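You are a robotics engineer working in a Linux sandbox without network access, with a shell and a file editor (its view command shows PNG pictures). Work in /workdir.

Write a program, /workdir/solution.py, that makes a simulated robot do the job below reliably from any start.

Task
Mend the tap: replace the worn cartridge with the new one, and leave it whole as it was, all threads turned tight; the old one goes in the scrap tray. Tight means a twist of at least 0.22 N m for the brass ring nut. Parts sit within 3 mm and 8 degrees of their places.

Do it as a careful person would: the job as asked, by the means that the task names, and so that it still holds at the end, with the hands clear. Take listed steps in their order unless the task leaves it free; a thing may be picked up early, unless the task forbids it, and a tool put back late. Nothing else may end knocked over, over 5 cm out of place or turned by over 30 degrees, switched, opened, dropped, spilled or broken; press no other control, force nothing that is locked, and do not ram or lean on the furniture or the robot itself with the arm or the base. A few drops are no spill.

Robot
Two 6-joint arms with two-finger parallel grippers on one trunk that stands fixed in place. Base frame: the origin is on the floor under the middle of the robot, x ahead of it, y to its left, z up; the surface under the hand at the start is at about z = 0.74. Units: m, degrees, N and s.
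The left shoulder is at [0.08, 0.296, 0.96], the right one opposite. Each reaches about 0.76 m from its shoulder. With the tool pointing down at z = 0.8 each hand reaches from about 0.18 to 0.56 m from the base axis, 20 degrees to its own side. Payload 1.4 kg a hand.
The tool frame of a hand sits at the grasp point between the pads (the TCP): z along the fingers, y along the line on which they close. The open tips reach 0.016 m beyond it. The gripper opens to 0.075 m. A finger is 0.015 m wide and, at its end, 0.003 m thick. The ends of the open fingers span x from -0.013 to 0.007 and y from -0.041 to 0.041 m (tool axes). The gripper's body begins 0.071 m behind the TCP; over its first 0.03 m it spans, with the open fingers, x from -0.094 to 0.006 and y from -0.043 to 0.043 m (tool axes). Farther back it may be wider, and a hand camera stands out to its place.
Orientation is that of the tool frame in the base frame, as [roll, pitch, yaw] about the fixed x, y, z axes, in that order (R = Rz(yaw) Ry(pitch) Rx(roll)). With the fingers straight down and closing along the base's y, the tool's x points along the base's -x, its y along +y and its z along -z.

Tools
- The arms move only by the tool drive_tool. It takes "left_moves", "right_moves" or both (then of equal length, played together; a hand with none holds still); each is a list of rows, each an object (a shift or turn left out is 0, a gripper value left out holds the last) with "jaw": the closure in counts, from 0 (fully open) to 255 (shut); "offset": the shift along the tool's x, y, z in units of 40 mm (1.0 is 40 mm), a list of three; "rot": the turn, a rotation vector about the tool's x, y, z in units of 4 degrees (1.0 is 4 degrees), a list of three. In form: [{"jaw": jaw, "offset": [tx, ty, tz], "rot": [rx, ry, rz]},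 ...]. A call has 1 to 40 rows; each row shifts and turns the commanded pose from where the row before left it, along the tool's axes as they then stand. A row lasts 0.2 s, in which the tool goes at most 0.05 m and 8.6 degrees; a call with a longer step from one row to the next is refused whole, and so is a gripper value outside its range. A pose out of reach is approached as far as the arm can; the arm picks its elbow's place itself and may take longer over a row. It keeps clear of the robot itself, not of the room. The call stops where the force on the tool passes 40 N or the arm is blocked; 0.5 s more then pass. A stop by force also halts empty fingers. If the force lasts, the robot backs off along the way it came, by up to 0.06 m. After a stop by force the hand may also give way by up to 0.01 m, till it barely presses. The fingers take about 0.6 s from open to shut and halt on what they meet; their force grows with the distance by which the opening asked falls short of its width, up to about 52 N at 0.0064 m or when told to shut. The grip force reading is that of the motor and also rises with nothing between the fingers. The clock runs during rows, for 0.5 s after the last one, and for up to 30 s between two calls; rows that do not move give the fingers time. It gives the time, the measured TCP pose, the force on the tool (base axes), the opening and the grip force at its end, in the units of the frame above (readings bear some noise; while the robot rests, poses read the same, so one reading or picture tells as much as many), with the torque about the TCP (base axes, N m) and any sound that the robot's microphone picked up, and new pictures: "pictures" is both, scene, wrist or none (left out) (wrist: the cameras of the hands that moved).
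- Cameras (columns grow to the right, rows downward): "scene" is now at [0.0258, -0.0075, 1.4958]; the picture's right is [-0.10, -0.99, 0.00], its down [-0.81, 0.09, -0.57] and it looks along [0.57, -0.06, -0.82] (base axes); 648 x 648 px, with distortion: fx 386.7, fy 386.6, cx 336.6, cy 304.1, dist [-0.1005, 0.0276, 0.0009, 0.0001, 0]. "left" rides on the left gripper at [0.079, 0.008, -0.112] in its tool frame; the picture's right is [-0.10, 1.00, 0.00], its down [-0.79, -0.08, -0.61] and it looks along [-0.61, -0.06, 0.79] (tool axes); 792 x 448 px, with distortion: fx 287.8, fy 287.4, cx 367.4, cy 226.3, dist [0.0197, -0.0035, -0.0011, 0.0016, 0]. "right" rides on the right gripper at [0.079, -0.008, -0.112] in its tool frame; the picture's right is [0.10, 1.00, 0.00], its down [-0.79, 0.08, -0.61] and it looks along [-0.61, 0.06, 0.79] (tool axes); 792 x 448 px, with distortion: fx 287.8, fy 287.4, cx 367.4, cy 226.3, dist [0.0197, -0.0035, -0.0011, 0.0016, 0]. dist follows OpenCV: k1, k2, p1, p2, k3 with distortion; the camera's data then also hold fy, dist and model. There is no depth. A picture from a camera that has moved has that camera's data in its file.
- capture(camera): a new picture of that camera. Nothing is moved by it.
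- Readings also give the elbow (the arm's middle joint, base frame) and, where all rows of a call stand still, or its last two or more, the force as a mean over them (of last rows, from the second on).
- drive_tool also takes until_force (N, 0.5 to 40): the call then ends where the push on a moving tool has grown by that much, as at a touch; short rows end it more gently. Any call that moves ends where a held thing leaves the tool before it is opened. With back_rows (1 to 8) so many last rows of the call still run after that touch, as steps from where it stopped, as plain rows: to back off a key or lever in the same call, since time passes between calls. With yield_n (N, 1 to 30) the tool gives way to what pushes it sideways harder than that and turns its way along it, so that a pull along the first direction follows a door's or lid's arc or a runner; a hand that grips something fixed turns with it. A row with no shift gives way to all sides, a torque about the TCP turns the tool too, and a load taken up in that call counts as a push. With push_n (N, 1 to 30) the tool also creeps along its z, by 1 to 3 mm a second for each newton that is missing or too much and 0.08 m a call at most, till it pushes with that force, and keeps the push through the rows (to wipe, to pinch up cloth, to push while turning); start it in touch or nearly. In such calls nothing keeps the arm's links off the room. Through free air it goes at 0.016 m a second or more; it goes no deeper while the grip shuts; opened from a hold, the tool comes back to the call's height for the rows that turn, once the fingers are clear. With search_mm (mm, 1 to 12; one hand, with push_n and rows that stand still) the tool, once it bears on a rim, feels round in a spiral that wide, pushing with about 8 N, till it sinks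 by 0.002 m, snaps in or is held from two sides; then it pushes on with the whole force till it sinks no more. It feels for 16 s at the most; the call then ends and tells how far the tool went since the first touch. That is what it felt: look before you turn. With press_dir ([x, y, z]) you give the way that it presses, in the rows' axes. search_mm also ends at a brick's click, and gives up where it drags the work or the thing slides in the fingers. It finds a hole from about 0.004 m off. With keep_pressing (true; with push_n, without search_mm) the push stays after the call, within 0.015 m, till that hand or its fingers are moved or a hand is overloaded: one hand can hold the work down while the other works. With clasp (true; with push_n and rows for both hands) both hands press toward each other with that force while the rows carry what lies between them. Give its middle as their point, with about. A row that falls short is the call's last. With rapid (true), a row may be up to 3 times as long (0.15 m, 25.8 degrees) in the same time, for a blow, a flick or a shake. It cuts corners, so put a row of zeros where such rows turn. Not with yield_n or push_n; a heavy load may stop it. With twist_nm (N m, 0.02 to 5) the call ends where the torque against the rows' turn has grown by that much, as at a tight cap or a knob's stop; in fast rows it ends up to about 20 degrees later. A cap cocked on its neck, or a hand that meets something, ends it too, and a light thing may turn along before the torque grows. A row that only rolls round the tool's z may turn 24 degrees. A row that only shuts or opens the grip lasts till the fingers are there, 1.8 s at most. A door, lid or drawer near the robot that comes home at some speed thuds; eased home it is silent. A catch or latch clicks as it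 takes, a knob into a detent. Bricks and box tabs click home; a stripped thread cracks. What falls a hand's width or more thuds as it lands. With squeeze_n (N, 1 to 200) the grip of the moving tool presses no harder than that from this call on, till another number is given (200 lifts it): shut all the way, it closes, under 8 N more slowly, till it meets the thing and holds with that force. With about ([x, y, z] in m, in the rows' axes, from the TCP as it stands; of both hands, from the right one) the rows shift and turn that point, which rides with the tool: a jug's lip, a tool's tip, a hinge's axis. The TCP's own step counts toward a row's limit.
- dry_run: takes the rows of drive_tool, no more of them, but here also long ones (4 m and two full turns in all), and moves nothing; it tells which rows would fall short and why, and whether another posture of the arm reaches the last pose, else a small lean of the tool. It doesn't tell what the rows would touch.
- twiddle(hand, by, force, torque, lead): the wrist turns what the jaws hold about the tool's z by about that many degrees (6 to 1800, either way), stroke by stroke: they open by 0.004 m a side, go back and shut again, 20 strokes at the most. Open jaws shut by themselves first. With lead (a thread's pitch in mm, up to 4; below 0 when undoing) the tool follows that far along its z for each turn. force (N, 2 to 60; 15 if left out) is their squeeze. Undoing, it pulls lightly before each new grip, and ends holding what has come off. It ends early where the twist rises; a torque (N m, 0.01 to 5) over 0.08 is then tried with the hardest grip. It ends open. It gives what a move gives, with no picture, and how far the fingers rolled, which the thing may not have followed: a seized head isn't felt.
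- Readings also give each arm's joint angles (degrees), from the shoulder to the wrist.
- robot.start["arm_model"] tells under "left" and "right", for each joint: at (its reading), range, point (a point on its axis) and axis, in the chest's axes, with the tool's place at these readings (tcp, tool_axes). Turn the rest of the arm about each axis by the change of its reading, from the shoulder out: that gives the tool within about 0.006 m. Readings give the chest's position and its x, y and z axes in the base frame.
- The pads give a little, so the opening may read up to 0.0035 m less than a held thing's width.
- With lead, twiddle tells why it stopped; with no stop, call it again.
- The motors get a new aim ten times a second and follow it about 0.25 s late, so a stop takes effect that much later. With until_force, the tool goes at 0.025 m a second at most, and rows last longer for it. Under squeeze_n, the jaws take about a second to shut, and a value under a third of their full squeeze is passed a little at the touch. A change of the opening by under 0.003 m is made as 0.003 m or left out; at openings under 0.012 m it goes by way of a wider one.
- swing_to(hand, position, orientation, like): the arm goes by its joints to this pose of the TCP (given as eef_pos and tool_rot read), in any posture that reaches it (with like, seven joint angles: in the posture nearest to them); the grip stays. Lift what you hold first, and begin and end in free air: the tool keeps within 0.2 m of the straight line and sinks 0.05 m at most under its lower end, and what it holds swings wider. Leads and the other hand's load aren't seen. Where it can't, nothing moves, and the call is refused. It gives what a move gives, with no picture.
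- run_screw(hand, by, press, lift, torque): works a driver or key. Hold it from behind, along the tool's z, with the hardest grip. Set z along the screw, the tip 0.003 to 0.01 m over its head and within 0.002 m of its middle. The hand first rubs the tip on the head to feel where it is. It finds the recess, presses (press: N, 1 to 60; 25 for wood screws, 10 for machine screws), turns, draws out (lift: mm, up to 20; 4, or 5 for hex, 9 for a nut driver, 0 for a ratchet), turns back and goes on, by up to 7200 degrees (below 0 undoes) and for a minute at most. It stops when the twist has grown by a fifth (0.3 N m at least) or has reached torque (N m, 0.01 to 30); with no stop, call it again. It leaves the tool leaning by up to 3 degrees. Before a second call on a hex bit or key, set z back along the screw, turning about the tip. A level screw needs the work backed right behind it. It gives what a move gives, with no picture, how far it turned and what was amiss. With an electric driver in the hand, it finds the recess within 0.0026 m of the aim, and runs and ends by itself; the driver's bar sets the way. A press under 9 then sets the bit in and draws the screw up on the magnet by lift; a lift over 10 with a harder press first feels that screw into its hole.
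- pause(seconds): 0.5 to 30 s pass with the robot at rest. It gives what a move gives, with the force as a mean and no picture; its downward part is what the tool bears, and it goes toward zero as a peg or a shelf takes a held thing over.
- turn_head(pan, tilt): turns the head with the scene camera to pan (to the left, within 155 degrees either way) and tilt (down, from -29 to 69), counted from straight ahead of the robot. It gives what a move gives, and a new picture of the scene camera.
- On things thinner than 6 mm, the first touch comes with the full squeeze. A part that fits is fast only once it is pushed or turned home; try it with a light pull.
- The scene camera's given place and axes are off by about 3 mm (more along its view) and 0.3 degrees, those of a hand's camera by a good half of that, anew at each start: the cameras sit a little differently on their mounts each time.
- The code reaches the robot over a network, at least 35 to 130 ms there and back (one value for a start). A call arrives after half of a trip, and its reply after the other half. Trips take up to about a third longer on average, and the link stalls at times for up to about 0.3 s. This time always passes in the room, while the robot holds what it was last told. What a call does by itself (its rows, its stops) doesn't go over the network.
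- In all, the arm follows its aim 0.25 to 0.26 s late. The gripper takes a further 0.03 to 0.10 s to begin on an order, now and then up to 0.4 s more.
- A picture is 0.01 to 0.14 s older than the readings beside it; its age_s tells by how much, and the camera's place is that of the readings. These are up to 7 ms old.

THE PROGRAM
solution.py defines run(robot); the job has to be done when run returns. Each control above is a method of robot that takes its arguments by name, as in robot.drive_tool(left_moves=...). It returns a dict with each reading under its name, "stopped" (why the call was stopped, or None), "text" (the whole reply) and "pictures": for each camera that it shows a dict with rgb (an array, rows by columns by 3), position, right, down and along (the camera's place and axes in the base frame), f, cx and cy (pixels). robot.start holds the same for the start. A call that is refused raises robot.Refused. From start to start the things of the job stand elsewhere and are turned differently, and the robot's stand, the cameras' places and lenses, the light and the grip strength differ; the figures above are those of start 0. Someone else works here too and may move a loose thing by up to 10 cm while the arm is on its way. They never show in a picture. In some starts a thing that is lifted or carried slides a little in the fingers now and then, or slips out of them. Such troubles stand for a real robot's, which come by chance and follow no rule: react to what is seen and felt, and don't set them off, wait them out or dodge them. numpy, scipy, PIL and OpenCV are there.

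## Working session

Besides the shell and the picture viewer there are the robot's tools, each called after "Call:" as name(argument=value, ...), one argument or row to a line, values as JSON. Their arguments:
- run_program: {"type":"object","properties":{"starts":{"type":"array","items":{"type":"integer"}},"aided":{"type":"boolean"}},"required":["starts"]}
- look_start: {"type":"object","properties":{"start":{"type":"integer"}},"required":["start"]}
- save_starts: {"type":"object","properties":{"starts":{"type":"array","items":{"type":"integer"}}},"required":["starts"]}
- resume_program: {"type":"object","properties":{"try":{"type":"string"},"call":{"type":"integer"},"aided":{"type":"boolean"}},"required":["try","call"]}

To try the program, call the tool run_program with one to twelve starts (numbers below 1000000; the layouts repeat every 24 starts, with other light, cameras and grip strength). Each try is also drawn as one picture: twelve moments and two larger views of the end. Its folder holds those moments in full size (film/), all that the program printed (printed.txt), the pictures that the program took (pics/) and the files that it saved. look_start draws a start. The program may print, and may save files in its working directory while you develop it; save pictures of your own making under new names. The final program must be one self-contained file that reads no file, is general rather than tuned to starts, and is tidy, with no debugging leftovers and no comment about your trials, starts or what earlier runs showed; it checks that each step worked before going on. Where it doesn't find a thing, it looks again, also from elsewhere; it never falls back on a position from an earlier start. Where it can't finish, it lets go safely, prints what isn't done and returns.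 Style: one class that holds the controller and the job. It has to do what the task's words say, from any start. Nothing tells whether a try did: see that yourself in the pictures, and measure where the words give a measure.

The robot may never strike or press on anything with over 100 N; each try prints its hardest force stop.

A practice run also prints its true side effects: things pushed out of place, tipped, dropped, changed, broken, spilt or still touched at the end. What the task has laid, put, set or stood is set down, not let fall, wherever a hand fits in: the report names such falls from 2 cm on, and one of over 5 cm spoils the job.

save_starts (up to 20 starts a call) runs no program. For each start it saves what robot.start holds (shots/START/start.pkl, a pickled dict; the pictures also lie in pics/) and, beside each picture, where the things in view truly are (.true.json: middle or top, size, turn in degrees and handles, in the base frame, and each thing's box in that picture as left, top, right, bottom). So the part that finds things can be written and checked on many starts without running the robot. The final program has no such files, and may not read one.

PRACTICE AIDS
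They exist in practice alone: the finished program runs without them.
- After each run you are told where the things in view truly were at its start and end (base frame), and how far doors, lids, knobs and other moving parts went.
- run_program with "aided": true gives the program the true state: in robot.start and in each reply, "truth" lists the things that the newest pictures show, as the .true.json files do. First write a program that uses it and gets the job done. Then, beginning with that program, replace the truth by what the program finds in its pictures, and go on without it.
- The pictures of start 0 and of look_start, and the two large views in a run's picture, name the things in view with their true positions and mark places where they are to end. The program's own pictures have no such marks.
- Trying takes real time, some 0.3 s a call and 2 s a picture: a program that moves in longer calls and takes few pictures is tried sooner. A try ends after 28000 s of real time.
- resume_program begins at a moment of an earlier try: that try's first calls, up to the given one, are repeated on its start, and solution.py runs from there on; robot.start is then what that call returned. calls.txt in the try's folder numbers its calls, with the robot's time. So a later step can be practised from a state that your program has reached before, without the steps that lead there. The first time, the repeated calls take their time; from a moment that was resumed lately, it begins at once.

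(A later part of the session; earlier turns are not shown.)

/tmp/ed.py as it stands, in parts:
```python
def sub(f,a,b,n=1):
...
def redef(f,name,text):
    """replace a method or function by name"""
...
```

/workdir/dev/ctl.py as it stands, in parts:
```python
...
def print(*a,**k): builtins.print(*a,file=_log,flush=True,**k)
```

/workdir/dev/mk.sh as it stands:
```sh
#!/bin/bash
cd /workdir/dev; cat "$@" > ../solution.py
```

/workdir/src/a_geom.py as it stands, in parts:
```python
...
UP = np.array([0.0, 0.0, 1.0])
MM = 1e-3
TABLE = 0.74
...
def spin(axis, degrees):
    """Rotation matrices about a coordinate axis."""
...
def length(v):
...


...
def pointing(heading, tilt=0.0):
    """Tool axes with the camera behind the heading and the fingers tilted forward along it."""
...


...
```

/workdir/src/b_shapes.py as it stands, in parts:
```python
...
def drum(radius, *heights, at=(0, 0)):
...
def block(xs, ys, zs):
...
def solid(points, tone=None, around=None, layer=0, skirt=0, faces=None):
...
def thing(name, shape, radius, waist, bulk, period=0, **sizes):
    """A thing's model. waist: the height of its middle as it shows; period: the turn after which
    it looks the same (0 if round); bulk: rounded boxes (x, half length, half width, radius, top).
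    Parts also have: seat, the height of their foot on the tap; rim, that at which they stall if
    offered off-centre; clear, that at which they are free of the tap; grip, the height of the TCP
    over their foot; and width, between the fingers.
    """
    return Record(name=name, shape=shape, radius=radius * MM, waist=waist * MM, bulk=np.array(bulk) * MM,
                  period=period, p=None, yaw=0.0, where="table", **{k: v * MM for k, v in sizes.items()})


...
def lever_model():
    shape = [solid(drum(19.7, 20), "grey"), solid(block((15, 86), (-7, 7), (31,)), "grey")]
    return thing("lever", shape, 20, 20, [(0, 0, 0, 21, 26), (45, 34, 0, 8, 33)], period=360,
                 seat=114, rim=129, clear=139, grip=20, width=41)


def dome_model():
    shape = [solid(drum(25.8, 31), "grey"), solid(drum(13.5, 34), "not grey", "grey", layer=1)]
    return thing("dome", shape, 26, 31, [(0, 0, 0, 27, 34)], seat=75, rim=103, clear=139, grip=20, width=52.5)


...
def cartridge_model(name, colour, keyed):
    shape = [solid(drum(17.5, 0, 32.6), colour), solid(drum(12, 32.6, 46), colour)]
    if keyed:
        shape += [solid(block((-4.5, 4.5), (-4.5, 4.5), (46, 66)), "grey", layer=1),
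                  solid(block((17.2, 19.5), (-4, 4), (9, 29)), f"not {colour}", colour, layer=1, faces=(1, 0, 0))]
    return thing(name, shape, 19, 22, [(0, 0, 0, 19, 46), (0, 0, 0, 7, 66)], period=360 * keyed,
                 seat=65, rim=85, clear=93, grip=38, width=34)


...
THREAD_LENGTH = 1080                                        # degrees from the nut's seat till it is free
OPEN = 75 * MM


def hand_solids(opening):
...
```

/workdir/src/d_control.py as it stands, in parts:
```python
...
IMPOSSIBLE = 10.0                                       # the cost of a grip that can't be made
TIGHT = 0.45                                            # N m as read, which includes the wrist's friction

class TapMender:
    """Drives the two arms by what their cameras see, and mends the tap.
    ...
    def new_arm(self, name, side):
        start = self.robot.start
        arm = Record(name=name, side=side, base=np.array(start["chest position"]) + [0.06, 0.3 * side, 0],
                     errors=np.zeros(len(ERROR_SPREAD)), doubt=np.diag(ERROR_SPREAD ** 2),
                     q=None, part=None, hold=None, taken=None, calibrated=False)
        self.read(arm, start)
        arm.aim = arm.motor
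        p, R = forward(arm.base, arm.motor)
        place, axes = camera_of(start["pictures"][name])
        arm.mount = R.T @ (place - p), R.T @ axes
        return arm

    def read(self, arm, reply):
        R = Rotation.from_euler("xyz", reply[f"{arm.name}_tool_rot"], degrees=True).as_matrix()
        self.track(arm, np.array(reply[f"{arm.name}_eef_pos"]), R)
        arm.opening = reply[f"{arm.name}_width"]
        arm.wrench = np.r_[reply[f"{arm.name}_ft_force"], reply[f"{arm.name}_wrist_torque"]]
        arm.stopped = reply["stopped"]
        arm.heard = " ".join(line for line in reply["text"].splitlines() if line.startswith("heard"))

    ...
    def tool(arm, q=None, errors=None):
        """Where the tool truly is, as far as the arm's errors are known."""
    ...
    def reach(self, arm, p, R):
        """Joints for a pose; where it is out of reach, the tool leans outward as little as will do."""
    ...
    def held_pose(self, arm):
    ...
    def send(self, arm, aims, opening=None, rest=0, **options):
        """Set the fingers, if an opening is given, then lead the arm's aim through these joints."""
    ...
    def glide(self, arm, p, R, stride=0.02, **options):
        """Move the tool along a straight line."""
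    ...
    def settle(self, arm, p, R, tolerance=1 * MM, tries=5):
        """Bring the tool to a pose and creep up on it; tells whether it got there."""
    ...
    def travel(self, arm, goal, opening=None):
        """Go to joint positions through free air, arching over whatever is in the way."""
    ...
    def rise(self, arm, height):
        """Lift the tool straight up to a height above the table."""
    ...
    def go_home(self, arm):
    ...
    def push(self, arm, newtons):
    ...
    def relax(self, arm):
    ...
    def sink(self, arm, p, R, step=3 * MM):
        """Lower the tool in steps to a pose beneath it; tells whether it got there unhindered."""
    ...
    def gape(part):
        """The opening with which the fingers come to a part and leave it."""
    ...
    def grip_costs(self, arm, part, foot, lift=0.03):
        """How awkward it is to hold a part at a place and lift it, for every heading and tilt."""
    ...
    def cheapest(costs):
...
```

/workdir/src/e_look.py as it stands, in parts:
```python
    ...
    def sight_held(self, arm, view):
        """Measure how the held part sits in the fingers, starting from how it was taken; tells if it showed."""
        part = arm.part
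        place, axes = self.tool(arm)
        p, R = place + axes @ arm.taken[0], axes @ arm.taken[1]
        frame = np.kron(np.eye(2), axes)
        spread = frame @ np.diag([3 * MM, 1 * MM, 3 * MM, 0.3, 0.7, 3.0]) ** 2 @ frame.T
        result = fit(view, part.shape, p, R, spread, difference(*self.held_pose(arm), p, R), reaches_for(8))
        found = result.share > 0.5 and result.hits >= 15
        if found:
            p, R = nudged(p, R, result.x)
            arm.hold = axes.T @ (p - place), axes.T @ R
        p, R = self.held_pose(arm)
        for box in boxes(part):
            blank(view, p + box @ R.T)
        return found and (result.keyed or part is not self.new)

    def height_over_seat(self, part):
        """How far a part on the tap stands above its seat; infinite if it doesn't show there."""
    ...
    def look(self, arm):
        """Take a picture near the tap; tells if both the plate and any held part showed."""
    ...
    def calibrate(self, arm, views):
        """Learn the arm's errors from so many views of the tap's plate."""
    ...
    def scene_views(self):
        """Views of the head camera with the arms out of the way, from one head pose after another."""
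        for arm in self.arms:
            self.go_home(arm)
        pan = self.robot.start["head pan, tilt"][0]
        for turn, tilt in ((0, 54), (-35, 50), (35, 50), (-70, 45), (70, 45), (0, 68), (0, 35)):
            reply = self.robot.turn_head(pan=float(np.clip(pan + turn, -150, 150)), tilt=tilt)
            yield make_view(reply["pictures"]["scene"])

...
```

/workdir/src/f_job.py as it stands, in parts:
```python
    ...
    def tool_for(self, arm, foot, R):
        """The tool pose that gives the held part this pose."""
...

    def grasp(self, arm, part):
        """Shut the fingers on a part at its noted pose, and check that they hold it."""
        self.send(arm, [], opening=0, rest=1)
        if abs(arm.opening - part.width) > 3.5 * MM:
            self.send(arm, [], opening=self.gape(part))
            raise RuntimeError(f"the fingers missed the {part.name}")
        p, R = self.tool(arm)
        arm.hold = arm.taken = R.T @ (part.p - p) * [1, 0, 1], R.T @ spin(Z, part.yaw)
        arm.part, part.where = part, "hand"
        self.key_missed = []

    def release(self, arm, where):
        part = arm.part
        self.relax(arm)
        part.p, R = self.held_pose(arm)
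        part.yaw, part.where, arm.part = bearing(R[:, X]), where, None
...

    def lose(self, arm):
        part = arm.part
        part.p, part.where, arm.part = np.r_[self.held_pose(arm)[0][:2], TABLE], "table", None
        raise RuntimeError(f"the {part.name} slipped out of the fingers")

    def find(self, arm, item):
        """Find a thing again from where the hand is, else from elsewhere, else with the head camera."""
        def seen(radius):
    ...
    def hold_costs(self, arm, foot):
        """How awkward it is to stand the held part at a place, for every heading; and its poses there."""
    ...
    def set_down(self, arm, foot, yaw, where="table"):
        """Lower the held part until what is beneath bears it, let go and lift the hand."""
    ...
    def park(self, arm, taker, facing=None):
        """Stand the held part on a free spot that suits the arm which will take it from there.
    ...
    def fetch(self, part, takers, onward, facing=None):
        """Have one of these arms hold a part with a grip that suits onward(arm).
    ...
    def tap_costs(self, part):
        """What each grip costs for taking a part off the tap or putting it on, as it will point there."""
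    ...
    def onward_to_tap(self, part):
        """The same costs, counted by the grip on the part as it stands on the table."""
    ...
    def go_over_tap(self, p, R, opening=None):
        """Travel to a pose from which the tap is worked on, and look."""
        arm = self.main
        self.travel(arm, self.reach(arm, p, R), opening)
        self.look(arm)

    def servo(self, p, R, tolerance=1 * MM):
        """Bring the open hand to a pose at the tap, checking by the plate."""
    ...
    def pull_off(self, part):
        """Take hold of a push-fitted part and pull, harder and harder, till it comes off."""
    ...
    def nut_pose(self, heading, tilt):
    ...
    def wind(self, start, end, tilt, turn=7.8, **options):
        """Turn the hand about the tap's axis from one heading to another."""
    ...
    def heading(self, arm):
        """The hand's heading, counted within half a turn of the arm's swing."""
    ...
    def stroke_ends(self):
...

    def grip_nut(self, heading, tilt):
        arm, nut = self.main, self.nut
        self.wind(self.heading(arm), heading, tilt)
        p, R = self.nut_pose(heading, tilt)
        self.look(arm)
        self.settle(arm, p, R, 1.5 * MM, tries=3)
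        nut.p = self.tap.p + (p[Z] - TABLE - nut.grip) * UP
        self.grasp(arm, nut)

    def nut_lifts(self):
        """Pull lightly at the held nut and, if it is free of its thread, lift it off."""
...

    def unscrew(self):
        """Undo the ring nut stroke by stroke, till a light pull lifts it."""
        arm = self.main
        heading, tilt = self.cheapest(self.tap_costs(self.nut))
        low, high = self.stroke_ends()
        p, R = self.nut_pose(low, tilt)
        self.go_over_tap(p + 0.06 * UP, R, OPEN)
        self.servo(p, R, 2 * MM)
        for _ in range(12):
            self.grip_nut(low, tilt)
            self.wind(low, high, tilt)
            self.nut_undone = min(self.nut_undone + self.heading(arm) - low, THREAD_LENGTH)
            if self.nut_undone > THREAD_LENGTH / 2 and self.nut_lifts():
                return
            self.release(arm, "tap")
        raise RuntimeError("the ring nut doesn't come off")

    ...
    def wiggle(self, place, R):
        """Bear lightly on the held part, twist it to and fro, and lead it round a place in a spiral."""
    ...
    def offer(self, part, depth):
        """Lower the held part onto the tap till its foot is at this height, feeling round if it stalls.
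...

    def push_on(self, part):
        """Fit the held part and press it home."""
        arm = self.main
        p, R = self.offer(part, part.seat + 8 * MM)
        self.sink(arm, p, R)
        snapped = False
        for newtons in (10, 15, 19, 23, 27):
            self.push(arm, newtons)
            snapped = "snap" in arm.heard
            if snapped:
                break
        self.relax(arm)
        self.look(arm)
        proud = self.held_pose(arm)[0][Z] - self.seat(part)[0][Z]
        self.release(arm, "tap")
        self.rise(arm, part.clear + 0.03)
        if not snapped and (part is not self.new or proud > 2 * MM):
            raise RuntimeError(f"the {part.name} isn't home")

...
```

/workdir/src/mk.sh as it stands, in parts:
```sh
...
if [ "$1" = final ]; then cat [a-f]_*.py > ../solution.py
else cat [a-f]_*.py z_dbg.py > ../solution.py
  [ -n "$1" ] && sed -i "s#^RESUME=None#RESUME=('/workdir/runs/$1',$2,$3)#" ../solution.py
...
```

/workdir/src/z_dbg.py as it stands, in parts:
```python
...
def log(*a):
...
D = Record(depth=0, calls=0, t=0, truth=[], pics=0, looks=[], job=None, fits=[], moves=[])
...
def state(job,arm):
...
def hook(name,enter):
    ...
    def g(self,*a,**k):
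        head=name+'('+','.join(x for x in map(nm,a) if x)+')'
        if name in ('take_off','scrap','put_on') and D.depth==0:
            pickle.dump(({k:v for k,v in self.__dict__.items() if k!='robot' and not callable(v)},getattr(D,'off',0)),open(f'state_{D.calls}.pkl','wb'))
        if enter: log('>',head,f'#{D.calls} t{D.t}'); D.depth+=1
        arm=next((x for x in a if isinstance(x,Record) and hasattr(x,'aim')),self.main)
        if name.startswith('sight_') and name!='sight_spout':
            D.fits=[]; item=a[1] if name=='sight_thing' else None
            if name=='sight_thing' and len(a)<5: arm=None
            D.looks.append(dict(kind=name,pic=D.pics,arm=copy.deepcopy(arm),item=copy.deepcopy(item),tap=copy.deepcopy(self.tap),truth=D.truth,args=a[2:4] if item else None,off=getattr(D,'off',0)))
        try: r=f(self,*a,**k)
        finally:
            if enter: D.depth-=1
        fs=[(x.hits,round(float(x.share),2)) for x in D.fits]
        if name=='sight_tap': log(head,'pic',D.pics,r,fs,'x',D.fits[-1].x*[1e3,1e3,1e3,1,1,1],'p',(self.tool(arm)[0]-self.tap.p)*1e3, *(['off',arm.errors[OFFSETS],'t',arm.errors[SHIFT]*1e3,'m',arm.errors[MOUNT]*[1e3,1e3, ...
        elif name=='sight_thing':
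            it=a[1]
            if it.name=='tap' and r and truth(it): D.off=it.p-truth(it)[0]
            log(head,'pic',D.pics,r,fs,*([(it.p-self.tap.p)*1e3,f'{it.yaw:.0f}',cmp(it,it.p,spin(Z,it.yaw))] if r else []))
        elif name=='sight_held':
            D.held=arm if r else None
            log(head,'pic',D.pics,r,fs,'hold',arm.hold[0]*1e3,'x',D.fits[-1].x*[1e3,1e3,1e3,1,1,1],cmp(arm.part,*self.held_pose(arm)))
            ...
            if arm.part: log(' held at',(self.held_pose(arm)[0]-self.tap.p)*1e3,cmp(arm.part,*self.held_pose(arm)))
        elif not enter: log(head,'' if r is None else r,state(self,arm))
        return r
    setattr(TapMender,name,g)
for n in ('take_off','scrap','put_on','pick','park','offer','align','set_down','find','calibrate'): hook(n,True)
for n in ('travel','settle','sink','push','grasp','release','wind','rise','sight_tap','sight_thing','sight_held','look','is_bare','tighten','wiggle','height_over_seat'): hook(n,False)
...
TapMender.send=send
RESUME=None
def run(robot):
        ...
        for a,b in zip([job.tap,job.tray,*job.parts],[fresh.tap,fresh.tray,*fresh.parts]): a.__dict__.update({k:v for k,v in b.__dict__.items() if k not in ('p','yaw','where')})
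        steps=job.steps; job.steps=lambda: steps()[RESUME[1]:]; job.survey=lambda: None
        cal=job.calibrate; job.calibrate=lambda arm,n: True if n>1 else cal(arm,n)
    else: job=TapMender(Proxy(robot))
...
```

```bash
cd /workdir/src; python3 - <<'EOF'
exec(open('/tmp/ed.py').read())
sub('b_shapes.py','''    shape = [solid(drum(19.7, 20), "grey"), solid(block((15, 86), (-7, 7), (31,)), "grey")]''',
'''    handle = np.r_[block((6,), (-7, 7), (26,)), block((86,), (-7, 7), (31,))]
    shape = [solid(drum(20.3, 20), "grey"), solid(handle, "grey")]''')
sub('b_shapes.py','grip=20, width=41)','grip=20, width=41, crown=26, hole=8)')
sub('b_shapes.py','return thing("dome", shape, 26, 31, [(0, 0, 0, 27, 34)], seat=75, rim=103, clear=139, grip=20, width=52.5)',
'''return thing("dome", shape, 26, 31, [(0, 0, 0, 27, 34)],
                 seat=75, rim=103, clear=139, grip=20, width=52.5, crown=34, hole=31)''')
sub('b_shapes.py','grip=38, width=34)','grip=38, width=34, crown=46, hole=15)')
sub('b_shapes.py','''over their foot; and width, between the fingers.
''','''over their foot; width, between the fingers; and, for pressing on them with the fingertips,
    crown, the height of their top, and hole, the opening that straddles its middle.
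''')
sub('b_shapes.py','OPEN = 75 * MM\n','OPEN = 75 * MM\nFINGERTIP = 16 * MM                                         # beyond the TCP\n')
sub('e_look.py','found = result.share > 0.5 and result.hits >= 15','found = result.share > 0.45 and result.hits >= 15')
sub('d_control.py','''        arm.heard = " ".join(line for line in reply["text"].splitlines() if line.startswith("heard"))''',
'''        arm.heard += "".join(line for line in reply["text"].splitlines() if line.startswith("heard"))''')
sub('d_control.py','taken=None, calibrated=False)','taken=None, calibrated=False, heard="")')
sub('d_control.py','''TIGHT = 0.45 ''','''PATIENCE = 6                                            # setbacks in one step before giving up
TIGHT = 0.45 ''')
redef('f_job.py','grasp','''
    def grasp(self, arm, part):
        """Shut the fingers on a part at its noted pose, and check that they hold it."""
        self.send(arm, [], opening=0, rest=1)
        if abs(arm.opening - part.width) > 3.5 * MM:
            self.send(arm, [], opening=self.gape(part))
            if part.where == "tap" and self.height_over_seat(part) == np.inf:
                part.where = "lost"
            raise RuntimeError(f"the fingers missed the {part.name}")
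        p, R = self.tool(arm)
        arm.hold = arm.taken = R.T @ (part.p - p) * [1, 0, 1], R.T @ spin(Z, part.yaw)
        arm.part = part
        if part.where == "table":
            part.where, self.key_missed = "hand", []
''')
redef('f_job.py','lose','''
    def lose(self, arm):
        part, arm.part = arm.part, None
        if part.where == "hand":
            part.p, part.where = np.r_[self.tool(arm)[0][:2], TABLE], "lost"
        raise RuntimeError(f"the {part.name} slipped out of the fingers")
''')
sub('f_job.py','''        arm = self.main
        self.relax(arm)
        self.glide(arm, p + (arm.part.clear''','''        """Lift the held part, now free, off the tap; p and R are the tool's pose at the seat."""
        arm = self.main
        arm.part.where = "hand"
        self.relax(arm)
        self.glide(arm, p + (arm.part.clear''')
s=open('/workdir/src/f_job.py').read()
i=s.index('    def push_on(self, part)')
s=s[:i]+'''    def press(self):
        """Bear down harder and harder, till something snaps home."""
        arm = self.main
        for newtons in (10, 15, 19, 23, 27):
            if "snap" not in arm.heard:
                self.push(arm, newtons)

    def is_home(self, part):
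        """The dome and the lever snap home; the cartridge, which doesn't, is judged by its height."""
        return "snap" in self.main.heard if part is not self.new else abs(self.height_over_seat(part)) < 2.5 * MM

    def push_on(self, part):
        """Fit the held part and press it down with the fingers that hold it."""
        arm = self.main
        arm.heard = ""
        p, R = self.offer(part, part.seat + 8 * MM)
        part.where = "tap"
        self.sink(arm, p, R)
        self.press()
        self.release(arm, "tap")

    def press_on_top(self, part):
        """Press a part that sits on the tap home with the fingertips."""
        arm = self.main
        R = pointing(*self.cheapest(self.tap_costs(part)))
        p = self.seat(part)[0] + part.crown * UP - R @ [1.5 * MM, 0, FINGERTIP]
        self.rise(arm, part.clear + 0.03)
        self.send(arm, [], opening=part.hole)
        self.servo(p + 15 * MM * UP, R)
        self.sink(arm, p - 5 * MM * UP, R)
        self.press()
        if "snap" not in arm.heard:
            self.send(arm, [], rest=15, push_n=30)
        self.relax(arm)
        self.rise(arm, part.clear + 0.03)
        self.send(arm, [], opening=self.gape(part))

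    def tighten(self):
        """Turn the held nut on by small steps; tells whether it got tight."""
        arm = self.main
        for _ in range(12):
            self.send(arm, [arm.aim + [0, 0, 0, 0, 0, 1.2]], rest=2)
            if arm.wrench[5] > TIGHT:
                return True
        return False

    def turn_down(self, tilt):
        """Give the held nut one stroke down its thread; tells whether it got tight."""
        arm = self.main
        start = self.heading(arm)
        self.wind(start, self.stroke_ends()[0], tilt, 7.8 if self.nut_undone > 350 else 4.5, twist_nm=0.25)
        self.nut_undone = max(self.nut_undone - (start - self.heading(arm)), 0)
        return (arm.stopped or arm.wrench[5] > 0.2) and self.tighten()

    def start_nut(self):
        """Set the held ring nut on its thread and turn it till it has caught."""
        arm, nut = self.main, self.nut
        for _ in range(3):
            self.nut_undone = THREAD_LENGTH
            p, R = self.offer(nut, nut.seat + 10 * MM)
            self.wiggle(self.tap.p, R @ arm.hold[1])
            self.sink(arm, p - 5 * MM * UP, R)
            nut.where = "tap"
            self.turn_down(-np.degrees(np.arcsin(R[Z, X])))
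            if not self.nut_lifts():
                return self.release(arm, "tap")
        raise RuntimeError("the ring nut doesn't catch its thread")

    def screw_down(self):
        """Turn the ring nut down its thread till it is tight; tells whether it then sits on its seat."""
        for _ in range(10):
            tilt = self.grip_nut(self.stroke_ends()[1])
            tight = self.turn_down(tilt)
            self.release(self.main, "tap")
            if tight:
                return self.nut_undone < 0.4 * THREAD_LENGTH and abs(self.height_over_seat(self.nut)) < 3 * MM
        return False

    # ------------------------------------------------------------ the job

    def take_off(self, part):
        if part.where == "tap":
            self.unscrew() if part is self.nut else self.pull_off(part)
        if part.where == "hand" and part is not self.worn:
            self.park(self.main, self.main)

    def scrap(self, part):
        """Stand a part in the tray, passing it to the other arm by way of the table if need be."""
        def onward(arm):
            return self.grip_costs(arm, part, self.tray.p + self.tray.floor * UP).min(0)

        looked = False
        for _ in range(8):
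            if part.where == "tray":
                return
            arm = next((arm for arm in self.arms if arm.part is part), None) or self.fetch(part, self.arms, onward)
            floor = self.tray.p + self.tray.floor * UP
            costs, yaws = self.hold_costs(arm, floor)
            if costs.min() > IMPOSSIBLE:
                self.park(arm, min(self.arms, key=lambda arm: onward(arm).min()))
                looked = False
            elif looked and length((self.held_pose(arm)[0] - floor)[:2]) < 0.03:
                self.set_down(arm, floor, yaws[costs.argmin()], "tray")
            else:
                self.travel(arm, self.reach(arm, *self.tool_for(arm, floor + 0.09 * UP, spin(Z, yaws[costs.argmin()]))))
                self.find(arm, self.tray)
                looked = True
        raise RuntimeError("the hand doesn't get over the tray")

    def put_on(self, part):
        """Fit a part and make sure that it is home; one that isn't comes off again."""
        if part.where == "table":
            facing = {self.new.name: 180, self.lever.name: 0}.get(part.name)
            self.fetch(part, [self.main], lambda arm: self.onward_to_tap(part), facing)
        if part.where == "hand":
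            self.start_nut() if part is self.nut else self.push_on(part)
        if part is self.nut:
            home = self.screw_down()
        elif not (home := self.is_home(part)):
            self.press_on_top(part)
            home = self.is_home(part)
        if not home:
            self.take_off(part)
            raise RuntimeError(f"the {part.name} didn't go home")
        self.rise(self.main, part.clear + 0.03)

    def recover(self):
        """After a setback: empty the hands, safely, and look for whatever was lost."""
        for arm in self.arms:
            if arm.part and arm.part.where == "tap":
                self.release(arm, "tap")
            if not arm.part:
                self.send(arm, [], opening=max(arm.opening, 58 * MM))
            self.rise(arm, 0.17)
            if arm.part:
                self.park(arm, arm)
        for part in self.parts:
            if part.where == "lost":
                self.retrieve(part)

    def retrieve(self, part):
        arm = min(self.arms, key=lambda arm: length(self.tool(arm)[0] - part.p))
        self.find(arm, part)
        part.where = "table"

    def steps(self):
        """The job as a list of (name, method, arguments)."""
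        steps = [("finding the things", self.survey), ("measuring the arm's errors", self.get_ready)]
        steps += [(f"taking the {part.name} off", self.take_off, part) for part in (self.lever, self.dome, self.nut, self.worn)]
        steps += [("scrapping the worn cartridge", self.scrap, self.worn)]
        steps += [(f"fitting the {part.name}", self.put_on, part) for part in (self.new, self.nut, self.dome, self.lever)]
        return steps + [("getting the hands clear", self.withdraw)]

    def get_ready(self):
        if not self.calibrate(self.main, 3):
            raise RuntimeError("the tap doesn't show in the hand's camera")

    def withdraw(self):
        for arm in self.arms:
            self.go_home(arm)

    def attempt(self, name, method, *arguments):
        """Do one step, again after each setback; tells whether it got done."""
        for setbacks in range(PATIENCE):
            try:
                if setbacks:
                    self.recover()
                method(*arguments)
                return True
            except (RuntimeError, self.robot.Refused) as error:
                print(f"Setback while {name}: {error}")
        return False

    def mend(self):
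        steps = self.steps()
        while steps and self.attempt(*steps[0]):
            steps.pop(0)
        if steps:
            for part in self.parts:
                part.where = "gone" if part.where == "lost" else part.where
            self.attempt("letting go", self.recover)
            self.attempt("getting the hands clear", self.withdraw)
            print("Not done: " + "; ".join(step[0] for step in steps[:-1] or steps))
        else:
            print("The tap is mended.")


def run(robot):
    TapMender(robot).mend()
'''
open('/workdir/src/f_job.py','w').write(s)
redef('f_job.py','grip_nut','''
    def grip_nut(self, heading):
        """Take hold of the nut on its thread with the hand at this heading; returns the hand's tilt."""
        arm, nut = self.main, self.nut
        tilt = self.cheapest(self.tap_costs(nut))[1]
        p, R = self.nut_pose(heading, tilt)
        if length(self.tool(arm)[0] - p) > 0.015:
            self.go_over_tap(p + 0.06 * UP, R, OPEN)
            self.settle(arm, p, R, 2 * MM)
        else:
            self.wind(self.heading(arm), heading, tilt)
        self.look(arm)
        self.settle(arm, p, R, 1.5 * MM, tries=3)
        nut.p = self.tap.p + (p[Z] - TABLE - nut.grip) * UP
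        self.grasp(arm, nut)
        return tilt
''')
redef('f_job.py','unscrew','''
    def unscrew(self):
        """Undo the ring nut stroke by stroke, till a light pull lifts it."""
        arm = self.main
        low, high = self.stroke_ends()
        for _ in range(12):
            self.wind(low, high, self.grip_nut(low))
            self.nut_undone = min(self.nut_undone + self.heading(arm) - low, THREAD_LENGTH)
            if self.nut_undone > THREAD_LENGTH / 2 and self.nut_lifts():
                return
            self.release(arm, "tap")
        raise RuntimeError("the ring nut doesn't come off")
''')
sub('e_look.py','''        for arm in self.arms:
            self.go_home(arm)
        pan =''','''        self.withdraw()
        pan =''')
sub('z_dbg.py',"if name in ('take_off','scrap','put_on') and D.depth==0:","if name in ('take_off','scrap','put_on','recover') and D.depth==0:")
sub('z_dbg.py',"'find','calibrate'): hook","'find','calibrate','recover','press_on_top'): hook")
sub('z_dbg.py',"steps()[RESUME[1]:]; job.survey=lambda: None\n        cal=job.calibrate; job.calibrate=lambda arm,n: True if n>1 else cal(arm,n)","steps()[2+RESUME[1]:]\n        if len(RESUME)>3: job.recover()")
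sub('z_dbg.py',"RESUME=None","""def print(*a):
    log('PRINT',*a); builtins.print(f'#{D.calls}',*a)
RESUME=None""")
sub('z_dbg.py',"elif not enter: log(head,'' if r is None else r,state(self,arm))","elif not enter: log(head,'' if r is None else f'{r*1e3:.1f} {fs}' if name=='height_over_seat' else r,state(self,arm))")
EOF
./mk.sh
```

```text
(no output)
```

Call:
run_program(
  starts=[9,13,17,2,5,7],
  aided=true,
)

```text
start 9: the program ran to its end; ended at 491 s after 420 calls; force stops 1, the hardest at 41 N; side effects: none; picture: runs/027_start9/film.png
truly, at the start (base frame, m): new cartridge middle [0.476, -0.414, 0.773], turned 31.0 degrees; chrome dome middle [0.523, -0.24, 0.832], turned -135.0 degrees; tap lever middle [0.5, -0.263, 0.871], turned -135.0 degrees; worn cartridge middle [0.522, -0.24, 0.838], turned -135.0 degrees; scrap tray top [0.373, -0.356, 0.744], turned 150.0 degrees; scrap tray middle [0.373, -0.356, 0.755], turned 150.0 degrees; leaflet middle [0.601, -0.613, 0.873], turned -148.0 degrees
truly, at the end (base frame, m): new cartridge middle [0.522, -0.239, 0.838], turned -131.0 degrees; brass ring nut middle [0.248, -0.598, 0.753], turned 122.0 degrees; chrome dome middle [0.354, -0.511, 0.757], turned 143.0 degrees; tap lever middle [0.414, -0.143, 0.757], turned -1.0 degrees; worn cartridge middle [0.376, -0.361, 0.777], turned -128.0 degrees; scrap tray top [0.373, -0.356, 0.744], turned 150.0 degrees; 60 mm tile wedge middle [-0.039, -0.541, 0.746], turned -144.0 degrees
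#153 Setback while taking the worn cartridge off: the fingers missed the worn cartridge
#303 Setback while fitting the new cartridge: the new cartridge didn't go home
#400 Setback while fitting the new cartridge: the fingers missed the new cartridge
#412 Setback while fitting the new cartridge: no grip suits the new cartridge
#414 Setback while fitting the new cartridge: no grip suits the new cartridge
#416 Setback while fitting the new cartridge: no grip suits the new cartridge
#418 Setback while fitting the new cartridge: no grip suits the new cartridge
#420 Not done: fitting the new cartridge; fitting the ring nut; fitting the dome; fitting the lever

start 13: the program ran to its end; ended at 853 s after 758 calls; force stops 0; side effects: none; picture: runs/027_start13/film.png
truly, at the start (base frame, m): new cartridge middle [0.477, 0.08, 0.773], turned 104.0 degrees; chrome dome middle [0.49, 0.35, 0.832], turned -90.0 degrees; tap lever middle [0.49, 0.318, 0.871], turned -90.0 degrees; scrap tray top [0.583, -0.059, 0.744], turned -81.0 degrees; 60 mm tile wedge middle [0.305, -0.26, 0.746], turned -99.0 degrees; scrap tray middle [0.583, -0.059, 0.755], turned -81.0 degrees
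truly, at the end (base frame, m): new cartridge middle [0.349, 0.402, 0.773], turned -70.0 degrees; brass ring nut middle [0.261, 0.596, 0.753], turned -73.0 degrees; chrome dome middle [0.382, 0.166, 0.757], turned -129.0 degrees; tap lever middle [0.379, 0.525, 0.757], turned 30.0 degrees; worn cartridge middle [0.588, -0.059, 0.777], turned 159.0 degrees; scrap tray top [0.583, -0.059, 0.744], turned -81.0 degrees
#209 Setback while fitting the new cartridge: the new cartridge slipped out of the fingers
#348 Setback while fitting the new cartridge: the new cartridge didn't go home
#453 Setback while fitting the new cartridge: the new cartridge didn't go home
#561 Setback while fitting the new cartridge: the new cartridge didn't go home
#663 Setback while fitting the new cartridge: the new cartridge didn't go home
#754 Setback while fitting the new cartridge: the new cartridge didn't go home
#758 Not done: fitting the new cartridge; fitting the ring nut; fitting the dome; fitting the lever

start 17: the program ran to its end; ended at 1074 s after 508 calls; force stops 0; side effects: none; picture: runs/027_start17/film.png
truly, at the start (base frame, m): new cartridge middle [0.459, 0.117, 0.773], turned 130.0 degrees; chrome dome middle [0.49, 0.25, 0.832], turned -90.0 degrees; tap lever middle [0.49, 0.218, 0.871], turned -90.0 degrees; scrap tray top [0.577, -0.311, 0.744], turned -61.0 degrees; 60 mm tile wedge middle [0.305, -0.36, 0.746], turned -99.0 degrees; scrap tray middle [0.577, -0.311, 0.755], turned -61.0 degrees
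truly, at the end (base frame, m): new cartridge middle [0.338, 0.215, 0.773], turned 60.0 degrees; brass ring nut middle [0.337, 0.526, 0.753], turned -83.0 degrees; chrome dome middle [0.352, 0.097, 0.757], turned -119.0 degrees; tap lever middle [0.423, 0.433, 0.757], turned 19.0 degrees; worn cartridge middle [0.605, -0.309, 0.777], turned -111.0 degrees; scrap tray top [0.583, -0.309, 0.744], turned -61.0 degrees; 60 mm tile wedge middle [0.305, -0.36, 0.746], turned -99.0 degrees
#289 Setback while fitting the new cartridge: no grip suits the new cartridge
#332 Setback while fitting the new cartridge: no grip suits the new cartridge
#375 Setback while fitting the new cartridge: no grip suits the new cartridge
#418 Setback while fitting the new cartridge: no grip suits the new cartridge
#461 Setback while fitting the new cartridge: no grip suits the new cartridge
#504 Setback while fitting the new cartridge: no grip suits the new cartridge
#508 Not done: fitting the new cartridge; fitting the ring nut; fitting the dome; fitting the lever

start 2: the program ran to its end; ended at 637 s after 438 calls; force stops 3, the hardest at 80 N; side effects: none; picture: runs/027_start2/film.png
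truly, at the start (base frame, m): new cartridge middle [0.45, -0.106, 0.773], turned -122.0 degrees; chrome dome middle [0.54, 0.3, 0.832], turned -90.0 degrees; tap lever middle [0.54, 0.268, 0.871], turned -90.0 degrees; scrap tray top [0.492, -0.274, 0.744], turned -99.0 degrees; 60 mm tile wedge middle [0.355, -0.31, 0.746], turned -99.0 degrees; scrap tray middle [0.492, -0.274, 0.755], turned -99.0 degrees
truly, at the end (base frame, m): new cartridge middle [0.432, 0.324, 0.758], turned 168.0 degrees; brass ring nut middle [0.383, 0.308, 0.753], turned -127.0 degrees; chrome dome middle [0.385, 0.178, 0.757], turned -111.0 degrees; tap lever middle [0.414, 0.441, 0.757], turned 30.0 degrees; worn cartridge middle [0.493, -0.273, 0.777], turned 148.0 degrees; scrap tray top [0.492, -0.274, 0.744], turned -99.0 degrees
#148 Setback while taking the worn cartridge off: the fingers missed the worn cartridge
#289 Setback while fitting the new cartridge: the left arm was stopped on its way
#330 Setback while fitting the new cartridge: the fingers missed the new cartridge
#348 Setback while fitting the new cartridge: the new cartridge is nowhere to be seen
#365 Setback while fitting the new cartridge: the new cartridge is nowhere to be seen
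#406 Setback while fitting the new cartridge: the new cartridge is nowhere to be seen
#436 Setback while fitting the new cartridge: the new cartridge is nowhere to be seen
#438 Not done: fitting the new cartridge; fitting the ring nut; fitting the dome; fitting the lever

start 5: the program ran to its end; ended at 980 s after 890 calls; force stops 2, the hardest at 40 N; side effects: none; picture: runs/027_start5/film.png
truly, at the start (base frame, m): new cartridge middle [0.607, 0.148, 0.773], turned 115.0 degrees; chrome dome middle [0.49, 0.25, 0.832], turned -90.0 degrees; tap lever middle [0.49, 0.218, 0.871], turned -90.0 degrees; scrap tray top [0.56, -0.244, 0.744], turned -123.0 degrees; 60 mm tile wedge middle [0.305, -0.36, 0.746], turned -99.0 degrees; scrap tray middle [0.56, -0.244, 0.755], turned -123.0 degrees
truly, at the end (base frame, m): new cartridge middle [0.333, 0.231, 0.773], turned -97.0 degrees; brass ring nut middle [0.336, 0.529, 0.753], turned -77.0 degrees; chrome dome middle [0.365, 0.095, 0.757], turned -109.0 degrees; tap lever middle [0.425, 0.435, 0.757], turned 19.0 degrees; worn cartridge middle [0.568, -0.242, 0.777], turned -178.0 degrees; scrap tray top [0.56, -0.244, 0.744], turned -123.0 degrees; 60 mm tile wedge middle [0.305, -0.36, 0.746], turned -99.0 degrees
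#195 Setback while scrapping the worn cartridge: the right arm was stopped on its way
#384 Setback while fitting the new cartridge: the new cartridge didn't go home
#491 Setback while fitting the new cartridge: the new cartridge didn't go home
#589 Setback while fitting the new cartridge: the new cartridge didn't go home
#689 Setback while fitting the new cartridge: the new cartridge didn't go home
#792 Setback while fitting the new cartridge: the new cartridge didn't go home
#886 Setback while fitting the new cartridge: the new cartridge didn't go home
#890 Not done: fitting the new cartridge; fitting the ring nut; fitting the dome; fitting the lever

start 7: the program ran to its end; ended at 1301 s after 818 calls; force stops 0; side effects: none; picture: runs/027_start7/film.png
truly, at the start (base frame, m): new cartridge middle [0.529, 0.197, 0.773], turned 127.0 degrees; chrome dome middle [0.49, 0.35, 0.832], turned -90.0 degrees; tap lever middle [0.49, 0.318, 0.871], turned -90.0 degrees; scrap tray top [0.445, -0.191, 0.744], turned -54.0 degrees; 60 mm tile wedge middle [0.305, -0.26, 0.746], turned -99.0 degrees; scrap tray middle [0.445, -0.191, 0.755], turned -54.0 degrees
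truly, at the end (base frame, m): new cartridge middle [0.529, 0.197, 0.773], turned 127.0 degrees; brass ring nut middle [0.263, 0.601, 0.753], turned -66.0 degrees; chrome dome middle [0.377, 0.18, 0.757], turned -139.0 degrees; tap lever middle [0.376, 0.532, 0.757], turned 41.0 degrees; worn cartridge middle [0.444, -0.194, 0.777], turned 148.0 degrees; scrap tray top [0.445, -0.191, 0.744], turned -54.0 degrees
#317 Setback while fitting the new cartridge: no grip suits the new cartridge
#448 Setback while fitting the new cartridge: no grip suits the new cartridge
#571 Setback while fitting the new cartridge: no grip suits the new cartridge
#681 Setback while fitting the new cartridge: the new cartridge is no longer where it was
#691 Setback while fitting the new cartridge: the new cartridge is no longer where it was
#814 Setback while fitting the new cartridge: no grip suits the new cartridge
#818 Not done: fitting the new cartridge; fitting the ring nut; fitting the dome; fitting the lever
```

```bash
cd /workdir; ls; ls src; wc -l src/*.py; ls -d 0*_start* 2>/dev/null | tail; cat src/lg src/mk.sh
```

```text
__pycache__
dev
pics
runs
shots
solution.py
src
start0
a_geom.py
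b_shapes.py
c_vision.py
d_control.py
e_look.py
f_job.py
lg
lib.py
mk.sh
z_dbg.py
  115 src/a_geom.py
  107 src/b_shapes.py
  205 src/c_vision.py
  281 src/d_control.py
  201 src/e_look.py
  542 src/f_job.py
   55 src/lib.py
   99 src/z_dbg.py
 1605 total
#!/bin/bash
# lg run [from-pattern] [n] 
sed 's/ lead\[.*//; s/ off \[.*//' /workdir/runs/$1/log.txt | sed -n "/${2:-.}/,\$p" | grep -Ev "${4:-^NOTHING}" | cut -c1-175 | head -${3:-1000}
#!/bin/bash
# mk.sh [final | statefile step layout]
cd /workdir/src
if [ "$1" = final ]; then cat [a-f]_*.py > ../solution.py
else cat [a-f]_*.py z_dbg.py > ../solution.py
  [ -n "$1" ] && sed -i "s#^RESUME=None#RESUME=('/workdir/runs/$1',$2,$3)#" ../solution.py
fi
python3 -m py_compile ../solution.py
```

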